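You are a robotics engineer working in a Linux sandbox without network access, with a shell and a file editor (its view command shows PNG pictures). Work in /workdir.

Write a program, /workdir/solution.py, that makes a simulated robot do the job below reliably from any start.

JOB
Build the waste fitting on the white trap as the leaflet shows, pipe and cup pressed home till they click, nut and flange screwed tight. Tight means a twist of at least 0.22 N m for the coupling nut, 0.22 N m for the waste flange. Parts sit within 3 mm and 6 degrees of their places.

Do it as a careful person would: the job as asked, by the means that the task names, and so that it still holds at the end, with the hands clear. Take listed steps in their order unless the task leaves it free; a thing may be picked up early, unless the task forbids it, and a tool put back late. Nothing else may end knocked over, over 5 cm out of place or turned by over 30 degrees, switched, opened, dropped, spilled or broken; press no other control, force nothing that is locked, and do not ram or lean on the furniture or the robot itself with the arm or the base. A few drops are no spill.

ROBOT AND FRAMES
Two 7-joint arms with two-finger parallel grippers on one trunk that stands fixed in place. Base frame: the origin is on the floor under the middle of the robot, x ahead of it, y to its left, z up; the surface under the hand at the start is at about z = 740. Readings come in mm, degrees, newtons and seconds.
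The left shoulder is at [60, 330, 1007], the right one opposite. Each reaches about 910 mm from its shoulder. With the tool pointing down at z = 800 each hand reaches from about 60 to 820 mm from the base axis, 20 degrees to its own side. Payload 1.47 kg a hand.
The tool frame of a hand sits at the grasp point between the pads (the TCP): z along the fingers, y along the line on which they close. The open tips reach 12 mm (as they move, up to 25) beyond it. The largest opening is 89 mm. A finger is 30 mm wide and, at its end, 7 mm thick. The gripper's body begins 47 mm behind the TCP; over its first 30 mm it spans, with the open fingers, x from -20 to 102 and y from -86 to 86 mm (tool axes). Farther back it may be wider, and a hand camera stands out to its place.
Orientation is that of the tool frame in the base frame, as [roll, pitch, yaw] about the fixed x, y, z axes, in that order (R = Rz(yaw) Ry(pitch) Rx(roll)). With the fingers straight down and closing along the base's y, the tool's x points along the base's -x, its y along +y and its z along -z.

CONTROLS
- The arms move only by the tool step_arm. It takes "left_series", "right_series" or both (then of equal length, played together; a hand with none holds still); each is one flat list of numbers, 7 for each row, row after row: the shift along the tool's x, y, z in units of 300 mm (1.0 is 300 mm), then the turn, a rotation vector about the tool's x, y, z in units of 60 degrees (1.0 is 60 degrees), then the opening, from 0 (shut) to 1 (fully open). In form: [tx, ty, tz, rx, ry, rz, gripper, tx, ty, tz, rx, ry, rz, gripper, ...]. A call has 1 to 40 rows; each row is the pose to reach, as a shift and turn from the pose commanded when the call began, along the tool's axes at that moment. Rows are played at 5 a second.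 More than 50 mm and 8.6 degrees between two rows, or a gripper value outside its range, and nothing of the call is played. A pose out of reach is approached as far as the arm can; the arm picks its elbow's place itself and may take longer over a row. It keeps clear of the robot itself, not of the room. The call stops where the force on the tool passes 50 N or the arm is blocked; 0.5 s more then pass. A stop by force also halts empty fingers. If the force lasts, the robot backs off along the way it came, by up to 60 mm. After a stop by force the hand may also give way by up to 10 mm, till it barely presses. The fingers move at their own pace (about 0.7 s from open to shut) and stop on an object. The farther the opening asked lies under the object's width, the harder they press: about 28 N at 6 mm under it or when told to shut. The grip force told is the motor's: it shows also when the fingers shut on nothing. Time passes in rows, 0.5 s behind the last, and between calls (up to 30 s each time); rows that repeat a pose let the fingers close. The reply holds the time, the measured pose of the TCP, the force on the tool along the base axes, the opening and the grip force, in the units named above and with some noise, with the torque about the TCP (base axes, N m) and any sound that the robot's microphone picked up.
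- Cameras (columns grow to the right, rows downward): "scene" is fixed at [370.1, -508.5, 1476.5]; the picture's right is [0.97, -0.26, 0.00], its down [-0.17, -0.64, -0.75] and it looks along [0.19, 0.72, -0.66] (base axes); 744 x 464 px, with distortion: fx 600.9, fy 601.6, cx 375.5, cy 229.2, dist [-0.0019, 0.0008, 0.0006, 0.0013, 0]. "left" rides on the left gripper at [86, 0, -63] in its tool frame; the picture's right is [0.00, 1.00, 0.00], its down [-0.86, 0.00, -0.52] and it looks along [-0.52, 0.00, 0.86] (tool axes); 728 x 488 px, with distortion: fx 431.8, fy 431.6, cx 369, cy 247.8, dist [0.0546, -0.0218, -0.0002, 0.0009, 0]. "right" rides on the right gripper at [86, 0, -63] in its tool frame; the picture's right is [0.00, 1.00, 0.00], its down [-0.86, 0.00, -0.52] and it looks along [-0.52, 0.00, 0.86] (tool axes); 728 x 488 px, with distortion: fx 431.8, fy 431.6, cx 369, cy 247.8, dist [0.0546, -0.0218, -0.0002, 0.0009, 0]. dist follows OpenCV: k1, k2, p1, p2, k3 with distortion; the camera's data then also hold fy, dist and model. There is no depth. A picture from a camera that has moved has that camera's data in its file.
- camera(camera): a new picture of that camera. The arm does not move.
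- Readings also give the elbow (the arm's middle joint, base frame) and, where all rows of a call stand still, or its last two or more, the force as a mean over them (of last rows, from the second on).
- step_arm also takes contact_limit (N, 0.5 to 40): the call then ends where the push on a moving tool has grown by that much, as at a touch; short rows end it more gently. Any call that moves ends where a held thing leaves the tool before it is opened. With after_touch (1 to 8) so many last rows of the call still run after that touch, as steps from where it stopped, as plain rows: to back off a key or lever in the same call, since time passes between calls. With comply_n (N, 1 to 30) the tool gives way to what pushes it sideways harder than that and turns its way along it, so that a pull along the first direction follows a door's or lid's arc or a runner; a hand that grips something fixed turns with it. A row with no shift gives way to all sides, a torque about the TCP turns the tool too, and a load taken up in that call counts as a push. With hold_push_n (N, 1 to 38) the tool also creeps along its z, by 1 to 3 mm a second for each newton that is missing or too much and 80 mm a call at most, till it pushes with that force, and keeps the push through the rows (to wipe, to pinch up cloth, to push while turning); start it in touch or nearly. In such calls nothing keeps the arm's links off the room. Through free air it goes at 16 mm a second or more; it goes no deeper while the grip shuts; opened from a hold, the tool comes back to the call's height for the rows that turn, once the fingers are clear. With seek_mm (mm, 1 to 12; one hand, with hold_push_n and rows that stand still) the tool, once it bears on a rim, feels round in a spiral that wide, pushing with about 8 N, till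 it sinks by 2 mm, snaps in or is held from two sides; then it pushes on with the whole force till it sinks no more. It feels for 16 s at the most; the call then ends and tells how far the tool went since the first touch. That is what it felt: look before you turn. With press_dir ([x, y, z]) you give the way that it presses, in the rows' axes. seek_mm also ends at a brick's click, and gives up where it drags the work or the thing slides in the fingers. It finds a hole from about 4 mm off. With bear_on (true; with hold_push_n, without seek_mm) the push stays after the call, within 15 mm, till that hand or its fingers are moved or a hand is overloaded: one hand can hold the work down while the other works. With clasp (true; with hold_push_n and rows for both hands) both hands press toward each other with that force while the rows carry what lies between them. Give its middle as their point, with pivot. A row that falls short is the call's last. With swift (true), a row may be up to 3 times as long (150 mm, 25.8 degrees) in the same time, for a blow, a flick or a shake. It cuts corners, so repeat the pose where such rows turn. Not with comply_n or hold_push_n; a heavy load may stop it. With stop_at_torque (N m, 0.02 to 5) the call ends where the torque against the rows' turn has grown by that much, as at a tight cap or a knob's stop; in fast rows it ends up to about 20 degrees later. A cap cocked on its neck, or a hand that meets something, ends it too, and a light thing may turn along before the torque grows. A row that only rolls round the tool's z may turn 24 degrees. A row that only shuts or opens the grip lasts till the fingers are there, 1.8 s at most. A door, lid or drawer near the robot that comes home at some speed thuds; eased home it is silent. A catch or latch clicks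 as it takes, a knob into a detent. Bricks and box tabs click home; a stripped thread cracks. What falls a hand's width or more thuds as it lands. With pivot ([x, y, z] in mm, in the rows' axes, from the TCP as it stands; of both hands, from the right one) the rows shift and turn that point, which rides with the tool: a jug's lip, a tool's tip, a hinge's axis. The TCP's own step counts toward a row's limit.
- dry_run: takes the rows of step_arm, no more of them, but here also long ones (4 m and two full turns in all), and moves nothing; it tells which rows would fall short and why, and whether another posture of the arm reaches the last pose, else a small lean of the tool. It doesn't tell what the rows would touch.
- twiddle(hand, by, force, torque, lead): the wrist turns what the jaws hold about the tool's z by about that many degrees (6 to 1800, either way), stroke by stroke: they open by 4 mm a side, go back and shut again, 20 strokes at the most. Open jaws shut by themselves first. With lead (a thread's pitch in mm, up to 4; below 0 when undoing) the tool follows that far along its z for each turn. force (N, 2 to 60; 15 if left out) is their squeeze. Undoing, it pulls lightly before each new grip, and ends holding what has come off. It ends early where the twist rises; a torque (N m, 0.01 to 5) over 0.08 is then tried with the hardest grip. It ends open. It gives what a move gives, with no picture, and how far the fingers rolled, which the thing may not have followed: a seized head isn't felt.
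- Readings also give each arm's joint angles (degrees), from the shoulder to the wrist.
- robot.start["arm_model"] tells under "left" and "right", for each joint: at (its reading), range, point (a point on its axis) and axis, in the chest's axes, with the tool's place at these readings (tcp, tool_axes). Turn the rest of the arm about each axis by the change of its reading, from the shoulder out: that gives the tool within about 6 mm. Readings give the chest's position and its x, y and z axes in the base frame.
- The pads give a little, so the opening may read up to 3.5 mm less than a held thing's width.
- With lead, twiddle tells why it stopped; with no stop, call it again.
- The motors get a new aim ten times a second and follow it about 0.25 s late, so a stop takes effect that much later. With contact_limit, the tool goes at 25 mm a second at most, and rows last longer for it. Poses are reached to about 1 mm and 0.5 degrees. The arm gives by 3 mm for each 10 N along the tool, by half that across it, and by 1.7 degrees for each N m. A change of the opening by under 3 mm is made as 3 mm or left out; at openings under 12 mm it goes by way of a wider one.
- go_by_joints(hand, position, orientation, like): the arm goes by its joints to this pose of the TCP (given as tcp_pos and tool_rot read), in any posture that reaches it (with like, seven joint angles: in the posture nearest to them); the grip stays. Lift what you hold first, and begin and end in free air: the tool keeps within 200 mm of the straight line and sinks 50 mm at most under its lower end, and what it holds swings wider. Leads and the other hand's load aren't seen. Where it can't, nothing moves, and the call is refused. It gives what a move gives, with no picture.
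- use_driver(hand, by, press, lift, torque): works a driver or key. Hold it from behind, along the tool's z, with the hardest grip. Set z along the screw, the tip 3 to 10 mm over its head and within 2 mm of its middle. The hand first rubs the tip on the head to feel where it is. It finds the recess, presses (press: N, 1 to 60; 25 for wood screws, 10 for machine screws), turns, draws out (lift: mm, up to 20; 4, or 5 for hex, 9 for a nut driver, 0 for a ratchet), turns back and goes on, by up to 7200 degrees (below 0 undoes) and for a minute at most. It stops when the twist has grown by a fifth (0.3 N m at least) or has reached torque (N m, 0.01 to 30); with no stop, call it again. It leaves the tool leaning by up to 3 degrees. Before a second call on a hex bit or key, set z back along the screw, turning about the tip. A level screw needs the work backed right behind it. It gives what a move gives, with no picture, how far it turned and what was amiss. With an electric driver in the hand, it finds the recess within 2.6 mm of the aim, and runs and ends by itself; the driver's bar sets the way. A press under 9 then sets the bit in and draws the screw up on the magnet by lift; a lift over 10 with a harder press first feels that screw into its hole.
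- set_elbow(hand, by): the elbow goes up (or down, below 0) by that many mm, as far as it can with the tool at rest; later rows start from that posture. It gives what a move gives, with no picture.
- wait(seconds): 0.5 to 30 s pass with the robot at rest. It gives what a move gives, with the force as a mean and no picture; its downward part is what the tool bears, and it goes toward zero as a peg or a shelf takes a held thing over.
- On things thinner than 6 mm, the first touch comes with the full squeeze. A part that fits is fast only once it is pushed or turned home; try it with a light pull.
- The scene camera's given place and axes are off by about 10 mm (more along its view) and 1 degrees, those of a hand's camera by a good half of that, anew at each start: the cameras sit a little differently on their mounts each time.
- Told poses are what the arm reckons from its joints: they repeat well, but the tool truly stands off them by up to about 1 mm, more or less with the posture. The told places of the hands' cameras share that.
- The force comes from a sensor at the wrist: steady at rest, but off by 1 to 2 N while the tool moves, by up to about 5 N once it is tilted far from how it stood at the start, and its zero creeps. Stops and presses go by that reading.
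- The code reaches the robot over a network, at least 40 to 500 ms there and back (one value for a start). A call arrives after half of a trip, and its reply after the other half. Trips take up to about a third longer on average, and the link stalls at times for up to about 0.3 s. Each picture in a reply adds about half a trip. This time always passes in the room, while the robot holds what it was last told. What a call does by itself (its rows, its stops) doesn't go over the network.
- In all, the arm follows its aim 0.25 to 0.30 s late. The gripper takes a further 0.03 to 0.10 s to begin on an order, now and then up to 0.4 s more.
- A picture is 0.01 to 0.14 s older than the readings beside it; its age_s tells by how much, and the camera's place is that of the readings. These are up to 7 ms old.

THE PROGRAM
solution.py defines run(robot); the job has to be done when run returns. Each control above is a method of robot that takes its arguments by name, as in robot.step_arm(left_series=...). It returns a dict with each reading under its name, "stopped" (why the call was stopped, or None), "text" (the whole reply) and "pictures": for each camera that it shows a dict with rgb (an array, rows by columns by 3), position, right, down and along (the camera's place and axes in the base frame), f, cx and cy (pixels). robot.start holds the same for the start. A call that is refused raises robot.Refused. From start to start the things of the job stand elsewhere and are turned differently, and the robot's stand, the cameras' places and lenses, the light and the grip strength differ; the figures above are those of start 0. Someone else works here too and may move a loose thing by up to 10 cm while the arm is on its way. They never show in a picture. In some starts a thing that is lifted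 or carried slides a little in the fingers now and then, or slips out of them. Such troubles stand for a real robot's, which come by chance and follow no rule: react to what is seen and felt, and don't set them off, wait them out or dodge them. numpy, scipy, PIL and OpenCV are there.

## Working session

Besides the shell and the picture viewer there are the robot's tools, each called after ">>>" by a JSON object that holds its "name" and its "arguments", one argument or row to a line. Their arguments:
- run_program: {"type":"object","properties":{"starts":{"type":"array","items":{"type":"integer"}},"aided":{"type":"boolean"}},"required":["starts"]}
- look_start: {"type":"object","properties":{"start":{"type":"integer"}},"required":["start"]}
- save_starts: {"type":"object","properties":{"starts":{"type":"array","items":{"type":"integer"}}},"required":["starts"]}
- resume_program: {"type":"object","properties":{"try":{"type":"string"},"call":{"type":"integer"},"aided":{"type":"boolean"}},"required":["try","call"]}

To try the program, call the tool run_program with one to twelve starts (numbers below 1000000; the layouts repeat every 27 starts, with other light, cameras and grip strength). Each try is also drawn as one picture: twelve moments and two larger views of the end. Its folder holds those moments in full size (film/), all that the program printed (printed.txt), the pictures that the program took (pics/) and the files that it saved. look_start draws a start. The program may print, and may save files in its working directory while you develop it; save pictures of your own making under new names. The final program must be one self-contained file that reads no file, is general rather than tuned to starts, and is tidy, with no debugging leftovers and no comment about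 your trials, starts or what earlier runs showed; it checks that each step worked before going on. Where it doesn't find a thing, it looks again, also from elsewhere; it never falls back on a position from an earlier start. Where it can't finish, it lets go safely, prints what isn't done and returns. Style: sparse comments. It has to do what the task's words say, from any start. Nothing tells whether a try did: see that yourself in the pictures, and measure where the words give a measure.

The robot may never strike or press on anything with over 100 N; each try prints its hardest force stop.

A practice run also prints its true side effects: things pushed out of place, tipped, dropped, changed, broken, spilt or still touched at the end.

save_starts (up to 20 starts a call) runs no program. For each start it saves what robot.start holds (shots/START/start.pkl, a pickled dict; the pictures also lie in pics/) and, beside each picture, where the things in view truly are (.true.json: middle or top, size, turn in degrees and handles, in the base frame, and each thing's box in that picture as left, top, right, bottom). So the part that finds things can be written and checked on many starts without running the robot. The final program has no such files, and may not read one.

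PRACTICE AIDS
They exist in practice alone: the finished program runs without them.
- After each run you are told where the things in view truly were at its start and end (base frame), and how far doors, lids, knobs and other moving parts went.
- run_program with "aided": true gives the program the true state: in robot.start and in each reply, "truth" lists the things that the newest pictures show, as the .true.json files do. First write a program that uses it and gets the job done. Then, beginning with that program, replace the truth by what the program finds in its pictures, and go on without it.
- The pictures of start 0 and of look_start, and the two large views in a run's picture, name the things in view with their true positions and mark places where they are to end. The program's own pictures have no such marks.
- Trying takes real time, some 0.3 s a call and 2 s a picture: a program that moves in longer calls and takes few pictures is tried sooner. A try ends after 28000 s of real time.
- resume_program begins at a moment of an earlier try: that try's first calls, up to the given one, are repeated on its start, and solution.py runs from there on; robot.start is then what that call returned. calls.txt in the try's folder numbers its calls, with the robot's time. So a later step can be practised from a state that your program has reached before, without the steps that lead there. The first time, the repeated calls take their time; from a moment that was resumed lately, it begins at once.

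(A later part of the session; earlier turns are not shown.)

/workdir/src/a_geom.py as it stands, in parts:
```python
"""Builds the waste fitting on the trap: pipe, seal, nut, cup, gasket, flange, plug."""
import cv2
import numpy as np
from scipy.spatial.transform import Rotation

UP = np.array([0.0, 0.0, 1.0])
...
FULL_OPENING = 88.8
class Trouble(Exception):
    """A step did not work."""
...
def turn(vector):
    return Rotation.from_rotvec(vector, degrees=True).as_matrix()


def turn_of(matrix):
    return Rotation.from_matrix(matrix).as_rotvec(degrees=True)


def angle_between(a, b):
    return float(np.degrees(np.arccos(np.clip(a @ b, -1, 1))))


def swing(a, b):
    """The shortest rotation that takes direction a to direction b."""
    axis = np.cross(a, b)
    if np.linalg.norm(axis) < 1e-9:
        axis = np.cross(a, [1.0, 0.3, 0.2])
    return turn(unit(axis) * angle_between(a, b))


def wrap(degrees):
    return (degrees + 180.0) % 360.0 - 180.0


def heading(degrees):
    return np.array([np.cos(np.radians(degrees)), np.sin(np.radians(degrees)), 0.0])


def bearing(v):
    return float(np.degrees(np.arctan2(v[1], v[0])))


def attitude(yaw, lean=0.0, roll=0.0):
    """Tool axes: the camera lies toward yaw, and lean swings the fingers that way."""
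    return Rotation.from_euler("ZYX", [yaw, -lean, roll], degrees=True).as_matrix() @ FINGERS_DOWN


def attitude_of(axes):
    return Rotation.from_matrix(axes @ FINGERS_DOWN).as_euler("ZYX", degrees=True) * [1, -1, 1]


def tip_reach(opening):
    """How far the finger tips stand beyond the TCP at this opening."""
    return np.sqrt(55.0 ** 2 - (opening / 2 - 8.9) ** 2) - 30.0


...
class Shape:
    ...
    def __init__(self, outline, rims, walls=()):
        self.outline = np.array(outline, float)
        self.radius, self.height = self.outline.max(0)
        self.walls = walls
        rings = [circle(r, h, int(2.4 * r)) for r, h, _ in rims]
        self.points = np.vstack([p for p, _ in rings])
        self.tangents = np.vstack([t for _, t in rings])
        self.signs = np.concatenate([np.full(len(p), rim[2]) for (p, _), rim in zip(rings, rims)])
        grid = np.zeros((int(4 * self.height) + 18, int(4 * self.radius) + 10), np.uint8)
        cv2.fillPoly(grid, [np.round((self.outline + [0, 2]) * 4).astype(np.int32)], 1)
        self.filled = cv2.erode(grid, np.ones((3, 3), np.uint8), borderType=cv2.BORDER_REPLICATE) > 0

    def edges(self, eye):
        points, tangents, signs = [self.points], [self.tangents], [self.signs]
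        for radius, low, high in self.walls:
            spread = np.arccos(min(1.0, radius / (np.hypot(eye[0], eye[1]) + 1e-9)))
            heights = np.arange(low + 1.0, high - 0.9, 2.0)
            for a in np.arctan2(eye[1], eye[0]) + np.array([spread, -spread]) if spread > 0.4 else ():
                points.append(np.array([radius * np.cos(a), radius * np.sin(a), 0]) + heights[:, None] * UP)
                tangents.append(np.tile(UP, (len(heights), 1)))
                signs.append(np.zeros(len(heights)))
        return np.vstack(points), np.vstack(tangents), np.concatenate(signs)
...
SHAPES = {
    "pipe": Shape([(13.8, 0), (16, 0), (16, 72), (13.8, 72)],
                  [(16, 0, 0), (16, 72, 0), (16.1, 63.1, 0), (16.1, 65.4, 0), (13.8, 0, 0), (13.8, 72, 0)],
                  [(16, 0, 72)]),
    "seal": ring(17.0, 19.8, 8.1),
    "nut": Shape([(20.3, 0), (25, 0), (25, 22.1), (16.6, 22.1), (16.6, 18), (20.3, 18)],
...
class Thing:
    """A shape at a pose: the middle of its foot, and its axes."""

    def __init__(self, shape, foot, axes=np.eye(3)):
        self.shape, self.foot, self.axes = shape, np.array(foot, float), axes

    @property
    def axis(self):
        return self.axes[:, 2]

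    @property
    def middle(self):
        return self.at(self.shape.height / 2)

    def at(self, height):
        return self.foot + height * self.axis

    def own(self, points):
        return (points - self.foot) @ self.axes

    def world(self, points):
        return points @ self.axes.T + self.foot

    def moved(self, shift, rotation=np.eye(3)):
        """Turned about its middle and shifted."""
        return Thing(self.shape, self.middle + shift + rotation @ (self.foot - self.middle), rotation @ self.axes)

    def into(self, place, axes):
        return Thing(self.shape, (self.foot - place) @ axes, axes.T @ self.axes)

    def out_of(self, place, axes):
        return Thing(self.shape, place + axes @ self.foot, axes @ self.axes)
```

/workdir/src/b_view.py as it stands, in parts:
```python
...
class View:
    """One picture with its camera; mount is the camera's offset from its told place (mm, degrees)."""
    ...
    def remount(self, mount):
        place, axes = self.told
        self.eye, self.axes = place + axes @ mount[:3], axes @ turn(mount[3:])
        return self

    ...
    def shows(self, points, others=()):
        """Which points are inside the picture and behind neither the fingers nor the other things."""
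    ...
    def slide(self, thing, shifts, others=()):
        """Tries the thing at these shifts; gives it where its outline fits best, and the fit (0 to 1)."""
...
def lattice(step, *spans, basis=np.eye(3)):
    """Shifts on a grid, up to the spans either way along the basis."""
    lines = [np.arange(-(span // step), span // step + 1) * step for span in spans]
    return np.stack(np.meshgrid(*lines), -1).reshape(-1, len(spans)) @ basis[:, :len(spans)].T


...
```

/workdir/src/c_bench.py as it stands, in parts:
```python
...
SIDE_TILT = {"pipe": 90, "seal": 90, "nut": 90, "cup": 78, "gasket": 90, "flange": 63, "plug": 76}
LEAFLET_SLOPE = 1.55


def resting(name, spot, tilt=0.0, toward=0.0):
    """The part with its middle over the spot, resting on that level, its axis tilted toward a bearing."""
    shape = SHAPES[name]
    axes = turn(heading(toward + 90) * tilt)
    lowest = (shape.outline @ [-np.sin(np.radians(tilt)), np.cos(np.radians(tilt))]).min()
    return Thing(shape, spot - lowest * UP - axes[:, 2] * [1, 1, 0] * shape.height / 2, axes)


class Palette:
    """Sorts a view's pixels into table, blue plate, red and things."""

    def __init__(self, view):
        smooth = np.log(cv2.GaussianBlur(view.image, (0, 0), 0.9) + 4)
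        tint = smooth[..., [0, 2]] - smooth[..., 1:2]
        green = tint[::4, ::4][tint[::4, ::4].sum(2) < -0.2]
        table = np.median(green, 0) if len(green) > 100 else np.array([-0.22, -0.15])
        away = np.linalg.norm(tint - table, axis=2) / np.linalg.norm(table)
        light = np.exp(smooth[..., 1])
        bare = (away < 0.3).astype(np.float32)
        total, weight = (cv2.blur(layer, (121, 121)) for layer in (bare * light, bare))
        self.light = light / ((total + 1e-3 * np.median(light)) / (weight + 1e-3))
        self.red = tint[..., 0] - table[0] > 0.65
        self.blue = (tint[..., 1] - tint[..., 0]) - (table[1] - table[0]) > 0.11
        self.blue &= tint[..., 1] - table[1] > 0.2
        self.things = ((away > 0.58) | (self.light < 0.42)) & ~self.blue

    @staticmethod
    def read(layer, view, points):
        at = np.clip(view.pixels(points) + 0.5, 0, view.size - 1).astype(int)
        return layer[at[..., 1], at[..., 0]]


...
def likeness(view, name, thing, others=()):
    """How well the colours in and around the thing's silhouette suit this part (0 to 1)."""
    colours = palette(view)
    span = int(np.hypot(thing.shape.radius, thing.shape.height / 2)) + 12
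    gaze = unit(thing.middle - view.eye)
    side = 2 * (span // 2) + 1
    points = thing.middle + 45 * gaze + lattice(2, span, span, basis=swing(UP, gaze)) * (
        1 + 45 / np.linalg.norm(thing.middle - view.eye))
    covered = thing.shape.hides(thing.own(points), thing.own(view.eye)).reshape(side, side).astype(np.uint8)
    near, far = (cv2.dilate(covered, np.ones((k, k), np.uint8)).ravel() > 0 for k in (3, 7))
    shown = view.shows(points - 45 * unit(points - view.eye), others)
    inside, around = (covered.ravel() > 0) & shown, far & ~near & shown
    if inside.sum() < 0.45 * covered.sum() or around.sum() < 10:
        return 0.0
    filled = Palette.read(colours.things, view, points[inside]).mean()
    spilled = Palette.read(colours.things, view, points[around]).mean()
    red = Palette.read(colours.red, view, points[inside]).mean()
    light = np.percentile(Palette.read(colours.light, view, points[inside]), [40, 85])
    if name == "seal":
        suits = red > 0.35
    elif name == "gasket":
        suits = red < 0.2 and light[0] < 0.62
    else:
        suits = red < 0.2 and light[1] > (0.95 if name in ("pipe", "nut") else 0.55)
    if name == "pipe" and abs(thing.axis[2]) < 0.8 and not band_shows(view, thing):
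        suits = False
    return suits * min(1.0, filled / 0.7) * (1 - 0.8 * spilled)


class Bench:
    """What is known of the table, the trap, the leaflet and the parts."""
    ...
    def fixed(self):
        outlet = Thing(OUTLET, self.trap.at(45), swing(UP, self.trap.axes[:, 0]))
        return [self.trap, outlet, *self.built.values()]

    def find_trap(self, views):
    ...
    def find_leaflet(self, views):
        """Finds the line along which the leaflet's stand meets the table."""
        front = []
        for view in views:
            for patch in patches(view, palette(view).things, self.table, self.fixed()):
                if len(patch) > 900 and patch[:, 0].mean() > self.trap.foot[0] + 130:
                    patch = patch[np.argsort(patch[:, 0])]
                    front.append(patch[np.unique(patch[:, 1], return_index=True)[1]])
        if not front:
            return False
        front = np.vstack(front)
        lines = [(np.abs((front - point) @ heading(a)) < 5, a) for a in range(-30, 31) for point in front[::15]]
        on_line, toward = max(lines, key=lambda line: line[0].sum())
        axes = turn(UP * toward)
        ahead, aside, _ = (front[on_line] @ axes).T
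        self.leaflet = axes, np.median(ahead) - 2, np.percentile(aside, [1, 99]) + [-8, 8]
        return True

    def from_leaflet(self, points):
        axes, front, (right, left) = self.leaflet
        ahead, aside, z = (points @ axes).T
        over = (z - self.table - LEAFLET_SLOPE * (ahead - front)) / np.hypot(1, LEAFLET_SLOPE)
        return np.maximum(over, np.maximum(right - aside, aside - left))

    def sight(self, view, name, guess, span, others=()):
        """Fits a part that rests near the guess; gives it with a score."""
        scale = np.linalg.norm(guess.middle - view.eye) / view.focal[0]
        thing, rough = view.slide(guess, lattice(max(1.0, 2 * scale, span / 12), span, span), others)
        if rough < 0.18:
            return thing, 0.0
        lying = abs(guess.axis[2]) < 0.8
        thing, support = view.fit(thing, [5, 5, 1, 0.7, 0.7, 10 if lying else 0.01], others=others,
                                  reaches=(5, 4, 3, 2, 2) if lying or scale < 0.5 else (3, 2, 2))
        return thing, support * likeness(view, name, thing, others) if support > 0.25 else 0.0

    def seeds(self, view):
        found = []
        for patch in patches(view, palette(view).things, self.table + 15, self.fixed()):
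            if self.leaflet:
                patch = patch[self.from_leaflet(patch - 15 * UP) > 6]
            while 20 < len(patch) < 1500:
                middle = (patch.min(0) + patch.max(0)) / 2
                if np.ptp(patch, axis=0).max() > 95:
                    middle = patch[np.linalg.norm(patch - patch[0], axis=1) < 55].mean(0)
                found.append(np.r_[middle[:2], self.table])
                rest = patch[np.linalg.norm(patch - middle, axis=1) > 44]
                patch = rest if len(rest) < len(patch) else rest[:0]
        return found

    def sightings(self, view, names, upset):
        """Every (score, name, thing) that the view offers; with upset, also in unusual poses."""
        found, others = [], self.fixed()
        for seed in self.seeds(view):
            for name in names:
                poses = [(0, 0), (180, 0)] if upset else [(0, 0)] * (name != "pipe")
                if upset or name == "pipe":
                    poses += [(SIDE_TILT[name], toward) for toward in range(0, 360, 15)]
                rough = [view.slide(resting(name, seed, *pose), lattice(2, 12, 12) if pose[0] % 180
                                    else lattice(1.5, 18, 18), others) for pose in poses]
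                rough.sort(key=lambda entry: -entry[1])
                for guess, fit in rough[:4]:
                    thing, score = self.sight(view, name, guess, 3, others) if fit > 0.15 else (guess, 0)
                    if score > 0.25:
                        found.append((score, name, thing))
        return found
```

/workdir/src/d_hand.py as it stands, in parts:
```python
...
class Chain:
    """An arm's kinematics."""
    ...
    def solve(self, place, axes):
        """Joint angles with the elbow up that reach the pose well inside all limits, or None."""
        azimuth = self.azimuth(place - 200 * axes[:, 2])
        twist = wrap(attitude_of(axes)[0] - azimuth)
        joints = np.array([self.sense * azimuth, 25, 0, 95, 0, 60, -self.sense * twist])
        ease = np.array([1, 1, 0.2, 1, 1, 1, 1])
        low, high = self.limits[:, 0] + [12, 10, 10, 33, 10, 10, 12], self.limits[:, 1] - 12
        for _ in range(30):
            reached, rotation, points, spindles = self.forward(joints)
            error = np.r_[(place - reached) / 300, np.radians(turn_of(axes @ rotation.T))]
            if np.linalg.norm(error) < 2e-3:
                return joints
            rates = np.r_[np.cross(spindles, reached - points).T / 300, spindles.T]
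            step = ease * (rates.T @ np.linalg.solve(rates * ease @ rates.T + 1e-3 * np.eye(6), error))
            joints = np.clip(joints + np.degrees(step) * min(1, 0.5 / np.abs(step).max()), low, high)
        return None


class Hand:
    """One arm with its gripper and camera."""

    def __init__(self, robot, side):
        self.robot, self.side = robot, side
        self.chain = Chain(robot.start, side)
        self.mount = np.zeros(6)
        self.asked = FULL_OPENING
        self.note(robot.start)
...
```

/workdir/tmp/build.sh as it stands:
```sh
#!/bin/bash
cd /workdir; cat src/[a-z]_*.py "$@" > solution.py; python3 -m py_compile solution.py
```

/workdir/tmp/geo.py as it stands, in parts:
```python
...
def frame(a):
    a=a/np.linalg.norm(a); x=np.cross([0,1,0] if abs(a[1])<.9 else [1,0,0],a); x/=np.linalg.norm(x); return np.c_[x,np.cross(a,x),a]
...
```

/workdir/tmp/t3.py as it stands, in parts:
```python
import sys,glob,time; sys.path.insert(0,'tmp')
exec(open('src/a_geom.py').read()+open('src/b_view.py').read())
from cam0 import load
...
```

View /workdir/tmp/m.png

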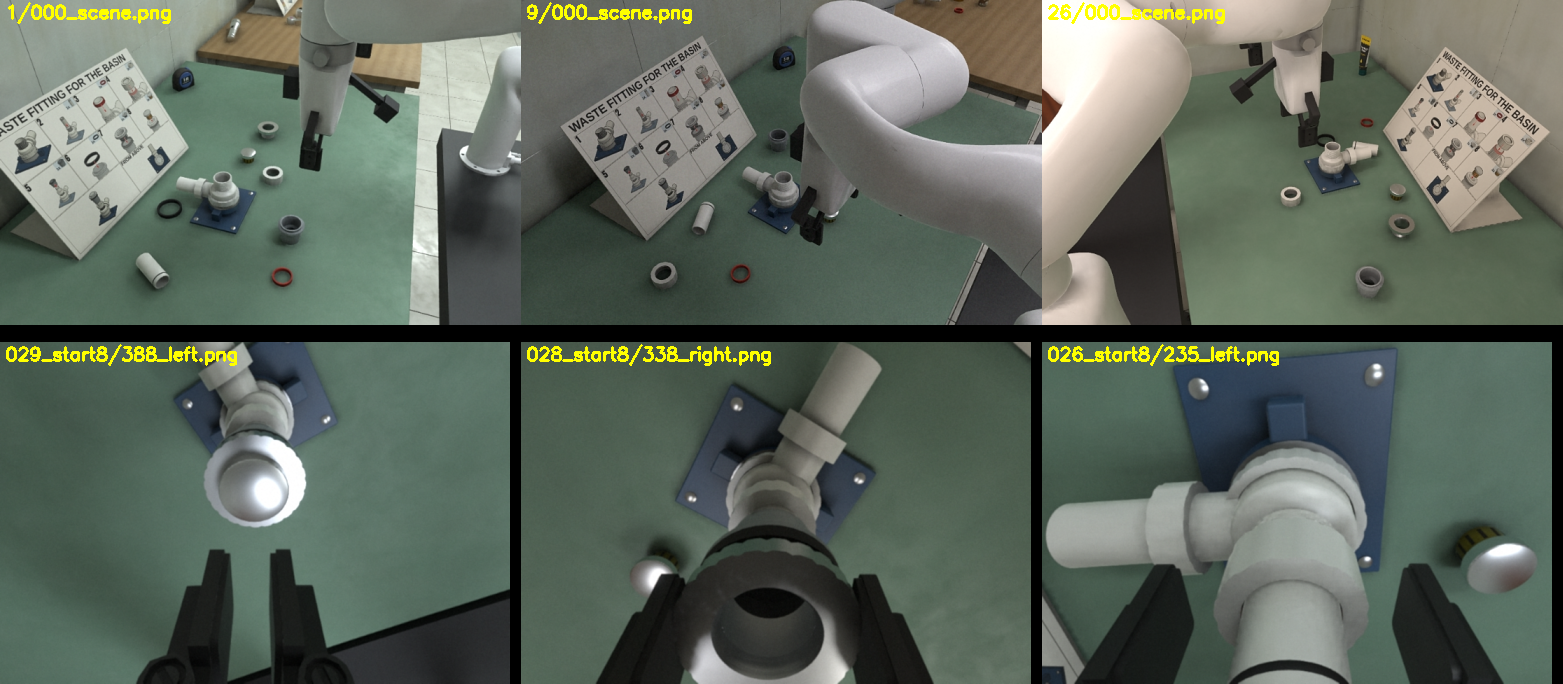

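```bash
cd /workdir && python3 - <<'E'
s=open('src/a_geom.py').read()
s=s.replace('''import cv2
import numpy as np
from scipy.spatial.transform import Rotation
''','''from collections import namedtuple
from itertools import product

import cv2
import numpy as np
from scipy.optimize import linear_sum_assignment
from scipy.spatial.transform import Rotation
''')
s=s.replace('''borderType=cv2.BORDER_REPLICATE) > 0
''','''borderType=cv2.BORDER_REPLICATE) > 0
        air = np.ones((int(self.height) + 141, int(self.radius) + 71), np.uint8)
        cv2.fillPoly(air, [np.round(self.outline + [0, 70]).astype(np.int32)], 0)
        self.distances = cv2.distanceTransform(air, cv2.DIST_L2, 5)

    def gap(self, points):
        """How near the points (own frame) come to the solid, up to 70 mm."""
        rows = np.clip(points[:, 2] + 70.5, 0, self.distances.shape[0] - 1).astype(int)
        columns = np.minimum(np.hypot(points[:, 0], points[:, 1]) + 0.5, self.distances.shape[1] - 1).astype(int)
        return float(self.distances[rows, columns].min())
''',1)
s=s.replace('''    def at(self, height):
        return self.foot + height * self.axis
''','''    @property
    def lowest(self):
        return self.foot[2] + (self.shape.outline @ [-np.hypot(*self.axis[:2]), self.axis[2]]).min()

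    @property
    def upright(self):
        return self.axis[2] > 0.8

    @property
    def lying(self):
        return abs(self.axis[2]) <= 0.8

    def at(self, height):
        return self.foot + height * self.axis
''')
s=s.replace('''    def into(self, place, axes):''','''    def put_on(self, spot):
        """Resting on the spot's level, with its middle over the spot."""
        return self.moved(spot - [*self.middle[:2], self.lowest])

    def into(self, place, axes):''')
open('src/a_geom.py','w').write(s)

s=open('src/c_bench.py').read()
old=s[s.index('def resting('):s.index('class Palette')]
s=s.replace(old,'''def resting(name, spot, tilt=0.0, toward=0.0):
    return Thing(SHAPES[name], spot, turn(heading(toward + 90) * tilt)).put_on(spot)


''')
s=s.replace('''if name == "pipe" and abs(thing.axis[2]) < 0.8 and not''','''if name == "pipe" and not''')
s=s.replace('''        lying = abs(guess.axis[2]) < 0.8
        thing, support = view.fit(thing, [5, 5, 1, 0.7, 0.7, 10 if lying else 0.01], others=others,
                                  reaches=(5, 4, 3, 2, 2) if lying or scale < 0.5 else (3, 2, 2))''','''        thing = thing.put_on(self.ground(thing.middle))
        thing, support = view.fit(thing, [5, 5, 0.4, 0.4, 0.4, 10 if guess.lying else 0.01], others=others,
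                                  reaches=(5, 4, 3, 2, 2) if guess.lying or scale < 0.5 else (3, 2, 2))''')
s=s.replace("found.append(np.r_[middle[:2], self.table])","found.append(self.ground(middle))")
s=s.replace('''        self.leaflet = axes, np.median(ahead) - 2, np.percentile(aside, [1, 99]) + [-8, 8]
''','''        ends = np.percentile(aside, [1, 99])
        self.leaflet = axes, np.median(ahead) - 2, ends + np.array([-1, 1]) * max(8, LEAFLET_WIDTH - np.ptp(ends))
''')
s=s.replace("LEAFLET_SLOPE = 1.55","LEAFLET_SLOPE, LEAFLET_WIDTH = 1.55, 410")
s=s.replace('''    def sight(self, view''','''    def ground(self, point):
        on_plate = (np.abs(self.trap.own(point))[:2] < [55, 70]).all()
        return np.r_[point[:2], self.table + 5 * on_plate]

    def room(self, points, but=None):
        """How near the points come to anything that stands on the table."""
        things = self.fixed() + [thing for name, thing in self.loose.items() if name != but]
        from_trap = np.abs(self.trap.own(points))
        return min(*(thing.shape.gap(thing.own(points)) for thing in things), self.from_leaflet(points).min(),
                   *((from_trap - box).max(1).min() for box in ([55, 70, 5], [12, 53, 32])))

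    def sight(self, view''')
s=s.replace('''        """Every (score, name, thing) that the view offers; with upset, also in unusual poses."""''','''        """Every (score, name, thing) that the view offers; the upset parts are tried in all poses."""''')
s=s.replace('''                poses = [(0, 0), (180, 0)] if upset else [(0, 0)] * (name != "pipe")
                if upset or name == "pipe":''','''                poses = [(0, 0), (180, 0)] if name in upset else [(0, 0)] * (name != "pipe")
                if name in upset or name == "pipe":''')
s=s.rstrip('\n')+'''

    def update(self, views, upset=()):
        """Finds the loose parts anew in these views; those out of view stay where they were last seen."""
        names = [name for name in SHAPES if name not in self.built]
        found = [sighting for view in views for sighting in self.sightings(view, names, upset)]
        for name, thing in self.loose.items():
            if not any(view.shows(thing.world(thing.shape.points), self.fixed()).mean() > 0.9 for view in views):
                found.append((0.55, name, thing))
        spots = []
        for score, name, thing in sorted(found, key=lambda sighting: -sighting[0]):
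            near = [best for middle, best in spots if np.linalg.norm((middle - thing.middle)[:2]) < 26]
            if near:
                near[0].setdefault(name, (score, thing))
            else:
                spots.append((thing.middle, {name: (score, thing)}))
        scores = np.array([[best.get(name, [0])[0] for name in names] for _, best in spots]).reshape(-1, len(names))
        self.loose = {names[k]: spots[spot][1][names[k]][1]
                      for spot, k in zip(*linear_sum_assignment(-scores ** 2)) if scores[spot, k] > 0.4}
'''
open('src/c_bench.py','w').write(s)

s=open('src/d_hand.py').read()
s=s[:s.index('class Hand:')]
s=s.replace('''            joints = np.clip(joints + np.degrees(step) * min(1, 0.5 / np.abs(step).max()), low, high)
        return None
''','''            joints = np.clip(joints + np.degrees(step) * min(1, 0.5 / np.abs(step).max()), low, high)
        return None

    def within_reach(self, place, axes):
        """The pose, drawn in or out from the shoulder as far as it takes to be reached."""
        inward = -heading(self.azimuth(place))
        for pull in sorted(range(-150, 300, 15), key=abs):
            if self.solve(place + pull * inward, axes) is not None:
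                return place + pull * inward, axes
        raise Trouble("a pose is out of reach")
''')
s+='''def box_points(*spans):
    lines = [np.linspace(low, high, 2 + int((high - low) // 16)) for low, high in spans]
    points = np.array(list(product(*lines)))
    return points[((points == points.min(0)) | (points == points.max(0))).any(1)]


HOUSING = np.vstack([box_points((20, 104), (-25, 25), (-95, -47)), box_points((-40, 42), (-50, 50), (-290, -77)),
                     box_points((-72, -40), (-30, 30), (-175, -105)), box_points((-20, 20), (-45, 45), (-77, -47))])


def hand_points(opening):
    """Points on the outside of the hand, in the tool frame."""
    steps = ((0, 7), (10, 8), (21, 14), (33, 16), (44, 26), (56, 40), (75, 42), (95, 42))
    fingers = [(x, side * (opening / 2 + out), tip_reach(opening) - back)
               for back, thick in steps for out in (0, thick) for x in (-15, -7, 0, 7, 15) for side in (1, -1)]
    return np.vstack([fingers, HOUSING])


class Hand:
    """One arm with its gripper and camera."""

    def __init__(self, robot, side):
        self.robot, self.side = robot, side
        self.chain = Chain(robot.start, side)
        self.home = np.array([400.0, 420.0 * np.sign(self.chain.shoulder[1]), 1020.0]), attitude(0)
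        self.mount = np.zeros(6)
        self.trap = None
        self.asked = FULL_OPENING
        self.held = None
        self.sounds = ""
        self.note(robot.start)

    def note(self, reply):
        self.place = np.array(reply[self.side + "_tcp_pos"], float)
        self.axes = Rotation.from_euler("xyz", reply[self.side + "_tool_rot"], degrees=True).as_matrix()
        self.opening = float(reply[self.side + "_grip_width"])
        self.force = np.array(reply[self.side + "_contact_force"], float)
        self.joints = np.array(reply[self.side + "_joint angles"], float)
        self.sounds += str(reply.get("heard") or "")
        self.stopped = reply.get("stopped") or ""
        if self.held is not None and "left the tool" in self.stopped:
            self.held = None
            raise Trouble("it slipped out of the fingers")
        return reply

    @property
    def load(self):
        return self.held.out_of(self.place, self.axes)

    @property
    def tips(self):
        return self.place + tip_reach(self.opening) * self.axes[:, 2]

    def near(self, place, axes):
        return np.linalg.norm(self.place - place) < 3 and np.linalg.norm(turn_of(axes @ self.axes.T)) < 2

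    def look(self):
        picture = self.robot.camera(camera=self.side)["pictures"][self.side]
        return View(picture, self.mount, (self.place, self.axes, self.opening))

    def play(self, poses, **options):
        """Plays poses (place, axes) as the rows of one call."""
        grip = float(np.clip(self.asked / FULL_OPENING, 0, 1))
        series = [float(value) for place, axes in poses
                  for value in (*((place - self.place) @ self.axes / 300), *(turn_of(self.axes.T @ axes) / 60), grip)]
        self.note(self.robot.step_arm(**{self.side + "_series": series}, **options))

    def path(self, waypoints, step=35.0):
        """Poses along straight lines; the tool turns the way that the wrist's range allows."""
        def state(place, axes):
            angles, azimuth = attitude_of(axes), self.chain.azimuth(place - 200 * axes[:, 2])
            return np.r_[place, azimuth + wrap(angles[0] - azimuth), angles[1:]]

        poses, last = [], state(self.place, self.axes)
        for waypoint in waypoints:
            goal = state(*waypoint)
            change = goal - last
            count = int(max(1, np.ceil(np.linalg.norm(change[:3]) / step), np.ceil(np.abs(change[3:]).sum() / 8)))
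            between = (last + change * k / count for k in range(1, count + 1))
            poses += [(s[:3], attitude(*s[3:])) for s in between]
            last = goal
        return poses

    def glide(self, *waypoints, step=35.0, **options):
        """Moves through the waypoints; tells whether a touch ended the move."""
        poses = self.path(waypoints, step)
        while poses:
            count = 40
            while count > 20 and max(np.linalg.norm(turn_of(self.axes.T @ a)) for _, a in poses[:count]) > 160:
                count -= 5
            self.play(poses[:count], **options)
            if "left the tool" in self.stopped:
                return self.glide(*waypoints, step=step, **options)
            if self.stopped and "contact_limit" not in options:
                raise Trouble("the hand met something on its way")
            if self.stopped or np.linalg.norm(self.place - poses[:count][-1][0]) > 12:
                return bool(self.stopped)
            poses = poses[count:]
        return False

    def shift(self, by, step=35.0, **options):
        return self.glide((self.place + by, self.axes), step=step, **options)

    def settle(self, place, axes, point=np.zeros(3), tolerance=0.45):
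        """Corrects till the point (tool frame) stands where it would in that pose."""
        for _ in range(6):
            error = self.place + self.axes @ point - place - axes @ point
            askew = np.linalg.norm(turn_of(axes @ self.axes.T)) > 0.8
            if np.hypot(*error[:2]) < tolerance and abs(error[2]) < 0.9 and not askew:
                return
            self.glide((place, axes) if askew else (self.place - 0.8 * error, self.axes))

    def jaws(self, opening):
        self.asked = opening
        self.play([(self.place, self.axes)] * 3)

    def push(self, force, rows=8, **options):
        """Pushes straight down with that force, and gives way sideways unless it seeks."""
        self.play([(self.place, self.axes)] * rows, hold_push_n=force, press_dir=(-UP @ self.axes).tolist(),
                  **(options or {"comply_n": 1}))

    def twisted(self):
        joints = self.chain.solve(self.place, self.axes)
        return joints is None or np.abs(joints - self.joints)[[0, 2]].max() > 28

    def repose(self, place, axes):
        """Goes by the joints into the posture with the elbow up."""
        place, axes = self.chain.within_reach(place, axes)
        angles = Rotation.from_matrix(axes).as_euler("xyz", degrees=True)
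        self.note(self.robot.go_by_joints(hand=self.side, position=place.tolist(), orientation=angles.tolist(),
                                          like=self.chain.solve(place, axes).tolist()))
'''
open('src/d_hand.py','w').write(s)
E
cat > src/e_plan.py <<'E'


# ---------------------------------------------------------------- planning

# width: the jaws' reading on the part; grip: where along its axis it is taken; deep: how far the tips pass
# that point; wall: for a ring taken by its wall, how far the TCP stands off its axis.
# meets, rests, home: its foot's height over the table where it meets the stack, where it is let go, and when
# it is seated. press: the opening at which the finger tips bear on its top.
Part = namedtuple("Part", "width grip deep wall meets rests home press")
PARTS = {
    "pipe": Part(31.4, 52, 12, 0, 92.5, 67, 66, 21),
    "seal": Part(11.9, 4, 4, 13.9, 138, 136.5, 92.3, 33.4),
    "nut": Part(49.7, 13, 9, 0, 138, 89.5, 82.5, None),
    "cup": Part(54.3, 38, 15, 0, 138, 124.4, 123, 39),
    "gasket": Part(9.2, 4, 4, 23.3, 168, 166.5, 163, 47.5),
    "flange": Part(58.3, 24, 13, 0, 172, 158.8, 152, None),
    "plug": Part(39.7, 24, 9, 0, 180, 165, 160, None),
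}
HOVER = 60.0
Pose = namedtuple("Pose", "effort hand place axes")


def ready_opening(name):
    return PARTS[name].width + (12 if PARTS[name].wall else 15)


class Planner:
    """Chooses hands and poses that are within reach and clear of everything on the bench."""

    def __init__(self, bench, hands):
        self.bench, self.hands = bench, hands

    def rate(self, hand, place, axes, opening, but=None, rises=(0, 30, HOVER)):
        """The pose with a measure of how awkward it is, or None if it cannot be taken from above."""
        if np.linalg.norm(place - 240 * axes[:, 2] - hand.chain.shoulder) > 780:
            return None
        points = hand_points(opening) @ axes.T + place
        room = min((HOUSING @ axes[2]).min() + place[2] - self.bench.table,
                   *(self.bench.room(points + rise * UP, but) for rise in rises))
        joints = hand.chain.solve(place, axes) if room > 2.5 else None
        if joints is None or hand.chain.solve(place + HOVER * UP, axes) is None:
            return None
        yaw, lean, _ = attitude_of(axes)
        twist = abs(wrap(yaw - hand.chain.azimuth(place)))
        effort = 2 * abs(lean) + 0.05 * twist + 0.3 * max(0, 60 - joints[3]) + 0.15 * max(0, 22 - room) ** 2
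        return Pose(effort, hand, place, axes)

    @staticmethod
    def easiest(poses):
        return sorted(filter(None, poses), key=lambda pose: pose.effort)

    def grasps(self, name, thing, leans):
        part, poses = PARTS[name], []
        yaws = (bearing(thing.axis), bearing(-thing.axis)) if thing.lying else range(0, 360, 15)
        for yaw, lean, aside in product(yaws, leans, {part.wall, -part.wall}):
            axes = attitude(yaw, lean)
            place = thing.at(part.grip) + aside * axes[:, 1] + (part.deep - tip_reach(part.width)) * axes[:, 2]
            place[2] = max(place[2], thing.lowest + 2.5 - (hand_points(part.width)[:20] @ axes[2]).min())
            poses += [self.rate(hand, place, axes, ready_opening(name), name) for hand in self.hands]
        return self.easiest(poses)

    def settings(self, hand, name, held):
        """The poses in which the hand holds the part upright on the stack."""
        if held.axis[2] > -0.6:
            return []
        turns = [turn(UP * yaw) @ swing(held.axis, UP) for yaw in range(0, 360, 15)]
        foot = hand.trap.at(PARTS[name].rests + 12)
        return self.easiest(self.rate(hand, foot - axes @ held.foot, axes, ready_opening(name), name)
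                            for axes in turns)

    def grasp_for_stack(self, name, thing):
        """A grasp from which the same hand can set the part on the stack, or None."""
        leans = (45,) if thing.lying else (0, 9) if PARTS[name].wall else (0, 10, 20)
        grasps, plans = self.grasps(name, thing, leans), []
        for hand in self.hands:
            tried = set()
            for grasp in (grasp for grasp in grasps if grasp.hand is hand):
                held = thing.into(grasp.place, grasp.axes)
                kind = tuple(np.round(held.foot / 3))
                if kind not in tried:
                    tried.add(kind)
                    plans += [grasp._replace(effort=grasp.effort + setting.effort / 2)
                              for setting in self.settings(hand, name, held)[:1]]
        return next(iter(self.easiest(plans)), None)

    def laying(self, hand, name, held, axes, handy=True):
        """A pose that lays the held part down at a free spot; if handy, where it can be taken for the stack."""
        here = self.bench.loose[name].middle if name in self.bench.loose else hand.place
        spots = [np.array([x, y, self.bench.table]) for x in range(420, 661, 40) for y in range(-320, 361, 40)]
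        for spot in sorted(spots, key=lambda spot: np.linalg.norm(spot - here)):
            if self.bench.room(spot[None] + 10 * UP, name) < 66:
                continue
            turns = [turn(UP * yaw) @ axes for yaw in range(0, 360, 20)]
            laid = [held.out_of(spot, axes).put_on(spot) for axes in turns]
            poses = self.easiest(self.rate(hand, thing.foot - axes @ held.foot, axes, ready_opening(name), name)
                                 for thing, axes in zip(laid, turns))
            for pose in poses[:8 if laid[0].lying else 1]:
                thing = held.out_of(pose.place, pose.axes)
                if not handy or self.grasp_for_stack(name, thing):
                    return pose
        raise Trouble("there is no room to lay it down")

    def over_stack(self, height, opening, ahead=0):
        """The easiest upright pose with the finger tips at that height of the stack."""
        poses = [self.rate(hand, hand.trap.at(height + tip_reach(opening)),
                           attitude(hand.chain.azimuth(hand.trap.foot) + ahead), opening, rises=(HOVER,))
                 for hand in self.hands]
        if not any(poses):
            raise Trouble("the stack is out of reach")
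        return self.easiest(poses)

    def route(self, hand, place, axes, but):
        """Waypoints that take the hand and its load to the pose, over all that is in the way."""
        points = hand_points(max(hand.asked, hand.opening))
        if hand.held is not None:
            points = np.vstack([points, hand.held.world(hand.held.shape.points)])

        def room(pose):
            world = points @ pose[1].T + pose[0]
            return min(self.bench.room(world, but), world[:, 2].min() - self.bench.table)

        needed = min(18, room((hand.place, hand.axes)) - 1, room((place, axes)) - 1)
        for level in np.arange(max(hand.place[2], place[2]), 1180, 20):
            waypoints = [hand.chain.within_reach(np.r_[end[:2], level], turned)
                         for end, turned in ((hand.place, hand.axes), (place, axes))] + [(place, axes)]
            between = hand.path(waypoints[:2], 12)[len(hand.path(waypoints[:1], 12)) - 1:]
            if min(map(room, between)) >= 18 and min(map(room, hand.path(waypoints, 12))) >= needed:
                return waypoints
        raise Trouble("there is no free way for the hand")
E
cat > src/f_job.py <<'E'


# ---------------------------------------------------------------- the job

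TIGHT = 0.38


class Job:
    def __init__(self, robot):
        self.robot = robot
        self.hands = [Hand(robot, side) for side in ("left", "right")]
        self.bench = Bench()
        self.planner = Planner(self.bench, self.hands)
        self.upset = set()
        self.done = []

    # ------------------------------------------------------------ moving

    def travel(self, hand, place, axes, but=None):
        for other in self.hands:
            if other is not hand and not other.near(*other.home):
                self.move(other, *other.home)
        self.move(hand, place, axes, but)

    def move(self, hand, place, axes, but=None):
        for attempt in range(4):
            if attempt > 1 or hand.twisted():
                high = np.r_[hand.place[:2], max(hand.place[2], self.clear_level(hand))], hand.axes
                hand.glide(hand.chain.within_reach(*high))
                hand.repose(hand.place, hand.axes)
            if attempt and np.linalg.norm(hand.place - place) < 20:
                hand.glide((place, axes))
            else:
                hand.glide(*self.planner.route(hand, place, axes, but))
            if hand.near(place, axes):
                return
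        raise Trouble("the hand does not get to its place")

    def clear_level(self, hand):
        top = max(thing.at(thing.shape.height)[2] for thing in self.bench.fixed())
        return top + (90 if hand.held is None else 130)

    # ------------------------------------------------------------ looking

    def prepare(self):
        """Finds the trap, the leaflet and the parts, and calibrates both cameras on the trap."""
        for hand in self.hands:
            hand.repose(*hand.home)
        views = self.sweep()
        if not (self.bench.find_trap(sum(views, [])) and self.bench.find_leaflet(sum(views, []))):
            views = self.sweep(40, 60)
            if not (self.bench.find_trap(sum(views, [])) and self.bench.find_leaflet(sum(views, []))):
                raise Trouble("the trap or the leaflet's stand is not to be seen")
        for hand, seen in zip(self.hands, views):
            self.calibrate(hand)
            for view in seen:
                view.remount(hand.mount)
        self.bench.table = self.bench.trap.foot[2]
        self.bench.find_leaflet(sum(views, []))
        self.bench.update(sum(views, []))

    def sweep(self, aside=0, higher=0):
        """Views of the whole table from each hand."""
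        views = []
        for hand in self.hands:
            views.append([])
            for x, y, lean in ((450, 330, 22), (640, 330, 31), (640, 70, 31), (450, 70, 22)):
                place = np.array([x, (y + aside) * np.sign(hand.home[0][1]), 1020.0 + higher])
                hand.glide(hand.chain.within_reach(place, attitude(0, lean)))
                views[-1].append(hand.look())
            hand.glide(hand.home)
        return views

    def calibrate(self, hand):
        trap, views = self.bench.trap, []
        for twist, lean, distance in ((-110, 0, 100), (0, 25, 130), (110, 0, 100), (55, 12, 140), (-55, 12, 140)):
            axes = attitude(hand.chain.azimuth(trap.foot) + twist, lean)
            self.travel(hand, *hand.chain.within_reach(trap.at(60) - distance * axes[:, 2], axes))
            views.append(hand.look())
            try:
                hand.mount, hand.trap = calibrate(views, trap)
            except Trouble:
                continue
            self.bench.trap = hand.trap
            return
        raise Trouble("the camera cannot be calibrated on the trap")

    def view_of(self, point, twist=0, distance=170):
        hand = min(self.hands, key=lambda hand: np.linalg.norm(point - hand.chain.shoulder))
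        axes = attitude(hand.chain.azimuth(point) + twist, 22)
        hand.asked = FULL_OPENING
        self.travel(hand, *hand.chain.within_reach(point - distance * axes[:, 2] + 20 * UP, axes))
        return hand.look()

    def search(self, name, near):
        """Looks for a part around the point, and then over the whole table."""
        self.bench.loose.pop(name, None)
        for looks in range(4):
            if looks < 2 and near is not None:
                views = [self.view_of(self.bench.ground(near), twist, 200 + 60 * looks)
                         for twist in ((0,), (70, -70))[looks]]
            elif looks >= 2:
                self.withdraw()
                views = sum(self.sweep(50 * (looks - 2), 50 * (looks - 2)), [])
                self.upset.add(name)
            else:
                continue
            self.bench.update(views, self.upset)
            if name in self.bench.loose:
                return
        raise Trouble("it is not to be found")

    def check_load(self, hand):
        """Finds how the part sits in the fingers now."""
        view, others = hand.look(), self.bench.fixed()
        slack = [1, 0.5, 1, 0.7, 2, 0.3]
        thing, support = view.fit(hand.load, slack, hand.axes, others)
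        tilts = [hand.load.moved(0, turn(hand.axes[:, 1] * tilt)) for tilt in range(-24, 25, 8)]
        shifts = lattice(1, 12, 12, basis=hand.axes[:, [0, 2]])
        slid = max((view.slide(tilted, shifts, others) for tilted in tilts), key=lambda found: found[1])[0]
        slid, slid_support = view.fit(slid, [3, 1, 3, 1.5, 6, 0.3], hand.axes, others)
        if slid_support > support + 0.08:
            thing, support = slid, slid_support
        if support < 0.3:
            raise Trouble("it does not show in the fingers")
        hand.held = thing.into(hand.place, hand.axes)

    def on_stack(self, hand, name):
        """The part as it sits on the stack, seen from above, or None."""
        part = PARTS[name]
        for twist in (0, 70):
            axes = attitude(hand.chain.azimuth(hand.trap.foot) + twist)
            top = max(part.meets, part.rests + SHAPES[name].height)
            hand.asked = FULL_OPENING
            self.travel(hand, *hand.chain.within_reach(hand.trap.at(top + 50), axes))
            view, others = hand.look(), self.bench.fixed()
            middle, span = (part.rests + part.home) / 2, (part.rests - part.home) / 2 + 3
            thing = Thing(SHAPES[name], hand.trap.at(middle))
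            thing = view.slide(thing, lattice(0.7, 1.5, 1.5, span), others)[0]
            thing, support = view.fit(thing, [0.7, 0.7, 2, 3, 3, 0.01], others=others)
            if support > 0.4 and np.hypot(*(thing.middle - hand.trap.foot)[:2]) < 3:
                return thing
        return None

    # ------------------------------------------------------------ handling

    def take(self, name, grasp):
        hand, part = grasp.hand, PARTS[name]
        thing = self.bench.loose[name]
        wanted = thing.into(grasp.place, grasp.axes)
        hand.asked = ready_opening(name)
        self.travel(hand, grasp.place + HOVER * UP, grasp.axes)
        for rise in (HOVER, 20):
            seen, score = self.bench.sight(hand.look(), name, thing, 8, self.bench.fixed())
            if score < 0.35:
                raise Trouble("it is no longer where it was")
            spin = turn(UP * wrap(bearing(seen.axis) - bearing(thing.axis)) * thing.lying)
            thing = self.bench.loose[name] = thing.moved((seen.middle - thing.middle) * [1, 1, 0], spin)
            axes = thing.axes @ wanted.axes.T
            place = thing.foot - axes @ wanted.foot
            if rise == HOVER and hand.glide((place + 20 * UP, axes), step=5, contact_limit=5):
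                raise Trouble("something is in the way of the fingers")
        hand.settle(place + 14 * UP, axes, tolerance=0.8)
        if hand.glide((place, axes), step=3, contact_limit=4) and hand.place[2] > place[2] + 2:
            raise Trouble("something is in the way of the fingers")
        hand.settle(place, axes, tolerance=0.8)
        hand.jaws(0)
        if abs(hand.opening - part.width) > 2.2:
            raise Trouble("the fingers did not get it")
        held = thing.into(hand.place, hand.axes)
        hand.held = held.moved((wanted.middle - held.middle) * [1 if part.wall else 0, 1, 0])
        del self.bench.loose[name]
        hand.shift(HOVER * UP, step=15)
        self.check_load(hand)

    def let_go(self, hand, name):
        part, hand.held = PARTS[name], None
        if part.wall:
            hand.jaws(part.width + 5)
        hand.jaws(part.width + 14)
        hand.shift(HOVER * UP, step=12)

    def lay_down(self, hand, name, handy=True):
        pose = self.planner.laying(hand, name, hand.held, hand.axes, handy)
        self.travel(hand, pose.place + HOVER * UP, pose.axes)
        hand.glide((pose.place + 15 * UP, pose.axes), step=5, contact_limit=4)
        hand.shift(-25 * UP, step=2, contact_limit=3)
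        laid = hand.load
        self.let_go(hand, name)
        self.bench.loose[name] = laid

    def fetch(self, name):
        """Takes the part so that it can go on the stack, laying it elsewhere first if need be."""
        for _ in range(4):
            thing = self.bench.loose[name]
            grasp = self.planner.grasp_for_stack(name, thing)
            if grasp:
                self.take(name, grasp)
                return grasp.hand
            grasps = self.planner.grasps(name, thing, (0, 9, 18, 30))
            if not grasps:
                raise Trouble("no hand can get at it")
            self.take(name, grasps[0])
            self.lay_down(grasps[0].hand, name)
            self.search(name, self.bench.loose[name].middle)
        raise Trouble("it cannot be brought into a handy place")

    def aim(self, hand, height):
        """Holds the part upright over the stack with its foot at that height."""
        axes = swing(hand.load.axis, UP) @ hand.axes
        hand.settle(hand.trap.at(height) - axes @ hand.held.foot, axes, hand.held.foot)

    def set_on(self, hand, name):
        part = PARTS[name]
        poses = self.planner.settings(hand, name, hand.held)
        if not poses:
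            raise Trouble("it sits badly in the fingers")
        self.travel(hand, hand.trap.at(part.meets + 25) - poses[0].axes @ hand.held.foot, poses[0].axes)

        def rests():
            return hand.load.foot[2] - hand.trap.foot[2] < part.rests + 2.5

        for attempt in range(3):
            self.check_load(hand)
            self.aim(hand, part.meets + 10)
            self.check_load(hand)
            self.aim(hand, part.meets + 4)
            hand.shift((part.rests - part.meets - 12) * UP, step=1.5, contact_limit=3)
            if part.wall or not rests():
                hand.push(6)
                hand.push(1.5, 3)
            if not rests():
                self.check_load(hand)
            if not rests() and attempt:
                hand.push(8, seek_mm=4)
                hand.push(1.5, 3)
            if rests():
                return self.let_go(hand, name)
            hand.shift((hand.trap.at(part.meets + 20) - hand.load.foot) * UP, step=6)
        raise Trouble("it does not go on")

    def press(self, hand, name):
        """Presses the part home with the finger tips: to its click, or a ring down to its seat."""
        part, top = PARTS[name], SHAPES[name].height
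        poses = self.planner.over_stack(part.rests + top + 6, part.press)
        pose = next((pose for pose in poses if pose.hand is hand), poses[0])
        hand = pose.hand
        hand.asked = part.press
        self.travel(hand, pose.place + 15 * UP, pose.axes)
        hand.settle(pose.place, pose.axes)
        hand.shift((part.home - part.rests - 10) * UP, step=1.5, contact_limit=3)
        seated = False
        for force in (12, 20, 28, 35, 38, 38):
            if not part.wall and "snap" in hand.sounds:
                break
            before = np.inf
            while before - hand.tips[2] > 0.7:
                before = hand.tips[2]
                hand.push(force)
            seated = hand.tips[2] - hand.trap.foot[2] < part.home + top + 1.2
            if part.wall and seated:
                break
        hand.push(1.5, 5)
        hand.asked = part.press + 8
        hand.shift((hand.trap.at(part.rests + top + 25) - hand.tips) * UP, step=10)
        if not (seated if part.wall else any("snap" in hand.sounds for hand in self.hands)):
            raise Trouble("it does not go home")

    def screw(self, hand, name):
        part = PARTS[name]
        poses = self.planner.over_stack(part.rests + part.grip - part.deep + 1, part.width, 65)
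        pose = next((pose for pose in poses if pose.hand is hand), poses[0])
        hand = pose.hand
        hand.asked = ready_opening(name)
        self.travel(hand, pose.place + HOVER * UP, pose.axes)
        if hand.glide((pose.place, pose.axes), step=5, contact_limit=5):
            raise Trouble("something is in the way of the fingers")
        hand.settle(pose.place, pose.axes)
        hand.note(self.robot.twiddle(hand=hand.side, by=1440, force=20, torque=TIGHT, lead=2.0))
        tight = "rose to the torque" in hand.stopped
        hand.asked = max(hand.opening, ready_opening(name))
        hand.shift(HOVER * UP, step=12)
        if not tight:
            raise Trouble("it does not get tight")

    def fit(self, name):
        part = PARTS[name]
        for hand in self.hands:
            hand.sounds = ""
        if name not in self.bench.loose:
            self.search(name, None)
        hand = self.fetch(name)
        self.set_on(hand, name)
        if self.on_stack(hand, name) is None:
            raise Trouble("it does not sit on the stack")
        if part.press:
            self.press(hand, name)
        elif name != "plug":
            self.screw(hand, name)
        seen = self.on_stack(hand, name)
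        if seen is None or abs(seen.foot[2] - hand.trap.foot[2] - part.home) > 2.5:
            raise Trouble("it is not seated")
        self.bench.built[name] = Thing(SHAPES[name], self.bench.trap.at(part.home))

    def withdraw(self):
        for hand in self.hands:
            hand.asked = FULL_OPENING
            if not hand.near(*hand.home):
                self.move(hand, *hand.home)


def run(robot):
    job = Job(robot)
    job.prepare()
    for name in PARTS:
        for attempt in range(3):
            try:
                job.fit(name)
                break
            except Trouble as trouble:
                print(name, "TROUBLE", trouble)
                if "no longer" not in str(trouble):
                    return
                job.search(name, job.bench.loose[name].middle)
    job.withdraw()
    print("done")
E
cat > tmp/x_log.py <<'E'


# ---- dev logging
np.set_printoptions(precision=1, suppress=True, linewidth=200)
STATE = {'name': None, 'truth': {}, 'clock': 0}
def log(*a): print('%4d' % STATE['clock'], *a)
_note = Hand.note
def _loud(self, reply):
    STATE['clock'] = reply['clock']
    extra = [l for l in reply['text'].split('\n') if not l.startswith(('left_', 'right_', 'chest', 'clock', 'left joints', 'right joints')) and 'as much as was asked' not in l]
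    if extra and reply['clock'] > 0: log('  >>', [e.split('; the commanded')[0][:200] for e in extra])
    return _note(self, reply)
Hand.note = _loud
def _look(self):
    reply = self.robot.camera(camera=self.side)
    STATE['truth'] = {t['name'].split()[-1]: t for t in reply.get('truth') or []}
    return View(reply['pictures'][self.side], self.mount, (self.place, self.axes, self.opening))
Hand.look = _look
def vs_truth(thing):
    t = STATE['truth'].get(STATE['name'])
    return '' if t is None or thing is None else 'err %s tilt %.0f/%s' % (thing.middle - t['centre'], angle_between(thing.axis, UP), t['tilt'])
def wrapm(cls, fn, before=None, after=None):
    old = getattr(cls, fn)
    def new(self, *a, **k):
        if before: before(self, *a, **k)
        r = old(self, *a, **k)
        if after: after(self, r, *a, **k)
        return r
    setattr(cls, fn, new)
_fit = View.fit
def _fit2(self, *a, **k):
    r = _fit(self, *a, **k); STATE.setdefault('sup', []).append(round(r[1], 2)); return r
View.fit = _fit2
def tell(h): return '%s %s %s w%.1f F%s' % (h.side[0], h.place, attitude_of(h.axes).round(), h.opening, h.force)
wrapm(Job, 'fit', lambda j, n: (STATE.update(name=n), log('==', n)))
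wrapm(Job, 'calibrate', after=lambda j, r, h: log('calib', h.side, h.mount, h.trap.foot))
wrapm(Bench, 'update', after=lambda b, r, *a: log('loose', ' '.join('%s(%d,%d%s)' % (n, *t.middle[:2], '' if t.upright else ',t%.0f b%.0f' % (angle_between(t.axis, UP), bearing(t.axis))) for n, t in b.loose.items())))
wrapm(Job, 'take', lambda j, n, g: log('take', g.hand.side, g.place, attitude_of(g.axes).round(), 'effort %.0f' % g.effort))
wrapm(Job, 'check_load', lambda j, h: STATE.update(was=h.held), lambda j, r, h: log('  load', h.held.middle - STATE['was'].middle, 'turn %.1f' % angle_between(h.held.axis, STATE['was'].axis), STATE['sup'][-2:], 'w', h.opening, vs_truth(h.load)))
wrapm(Job, 'on_stack', after=lambda j, r, h, n: log('  stack', r and r.foot - h.trap.foot, STATE['sup'][-1], vs_truth(r)))
wrapm(Job, 'let_go', lambda j, h, n: log('  let go', tell(h), h.held and h.load.foot - h.trap.foot))
wrapm(Job, 'lay_down', lambda j, h, n, *a, **k: log('lay down'))
wrapm(Hand, 'push', after=lambda h, r, f, *a, **k: f > 2 and log('  push', f, k or '', 'tips', h.tips - h.trap.foot, 'w', h.opening, h.force))
wrapm(Hand, 'repose', lambda h, *a: STATE['clock'] > 10 and log('  repose', h.joints.round()))
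E
tmp/build.sh tmp/x_log.py
```

```text
(no output)
```

>>> {"name": "run_program", "arguments": {
  "starts": [20],
  "aided": true
}}

```text
start 20: the program ran to its end; ended at 136 s after 69 calls; force stops 0; side effects: none; picture: runs/031_start20/film.png
truly, at the start (base frame, mm): pipe seal middle [589.0, 211.0, 744.0], turned -100.0 degrees; waste gasket middle [640.0, -144.0, 744.0], turned 56.0 degrees; basin plug middle [508.0, -13.0, 755.0], turned -4.0 degrees; tail pipe middle [470.0, 90.0, 756.0], turned 143.0 degrees; coupling nut middle [604.0, 343.0, 751.0], turned 110.0 degrees; waste cup middle [660.0, 135.0, 762.0], turned -164.0 degrees; waste flange middle [697.0, -243.0, 754.0], turned 139.0 degrees
truly, at the end (base frame, mm): pipe seal middle [589.0, 211.0, 744.0], turned -100.0 degrees; waste gasket middle [640.0, -144.0, 744.0], turned 56.0 degrees; basin plug middle [508.0, -13.0, 755.0], turned -4.0 degrees; tail pipe middle [650.0, 0.0, 843.0], turned -75.0 degrees; waste cup middle [660.0, 135.0, 762.0], turned -164.0 degrees; waste flange middle [697.0, -243.0, 754.0], turned 139.0 degrees; leaflet middle [936.0, -19.0, 873.0], turned -94.0 degrees
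  47 calib left [-2.5  3.9 -4.2 -0.2 -0.2 -0. ] [649.9  -0.3 740.1]
  66 calib right [ 0.2 -4.7  1.6  0.4 -0.2  0.2] [649.8  -0.3 739.5]
  66 loose seal(586,210) pipe(470,89,t90 b-66) gasket(639,-144) nut(604,343) cup(660,134) flange(698,-243) plug(507,-13)
  66 == pipe
  66 take right [480.7  66.8 770. ] [114.  45.  -0.] effort 141
  79   repose [  9.  52.  41.  56. -32.  81. -97.]
  94   load [-0.5  0.2  0.4] turn 0.8 [0.86, 0.86] w 31.6 err [-0.4 -0.3 -0.1] tilt 91/90
 104   load [ 0.1 -0.2  0.3] turn 0.3 [0.81, 0.81] w 31.6 err [ 0.1  0.9 -0.3] tilt 0/1
 107   load [ 0.1  0.1 -0.2] turn 0.2 [0.78, 0.78] w 31.6 err [-0.4  0.9 -0.5] tilt 1/1
 116   let go r [654.3 -15.1 868.4] [-74. -46.   0.] w31.6 F[0.3 0.5 0.3] [ 0.3 -0.1 68. ]
 122   >> ['right hand out of reach, approached as far as the arm can: row 6 (row 6: the arm is stretched; short by 2.0 mm and 6.0 degrees)']
 124   repose [ 24.  56. -20.  44.  49.  98.  62.]
 127   >> ['right hand out of reach, approached as far as the arm can: row 3 (row 3: the arm is stretched; short by 3.0 mm and 3.0 degrees)']
 129   repose [16. 54.  3. 46. 26. 96. 61.]
 132   >> ['right hand out of reach, approached as far as the arm can: row 4 (row 4: the arm is stretched; short by 5.0 mm and 7.0 degrees)']
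 133   repose [18. 53.  3. 46. 21. 98. 55.]
 135   >> ['right hand out of reach, approached as far as the arm can: row 4 (row 4: the arm is stretched; short by 4.0 mm and 3.0 degrees)']
pipe TROUBLE the hand does not get to its place
```

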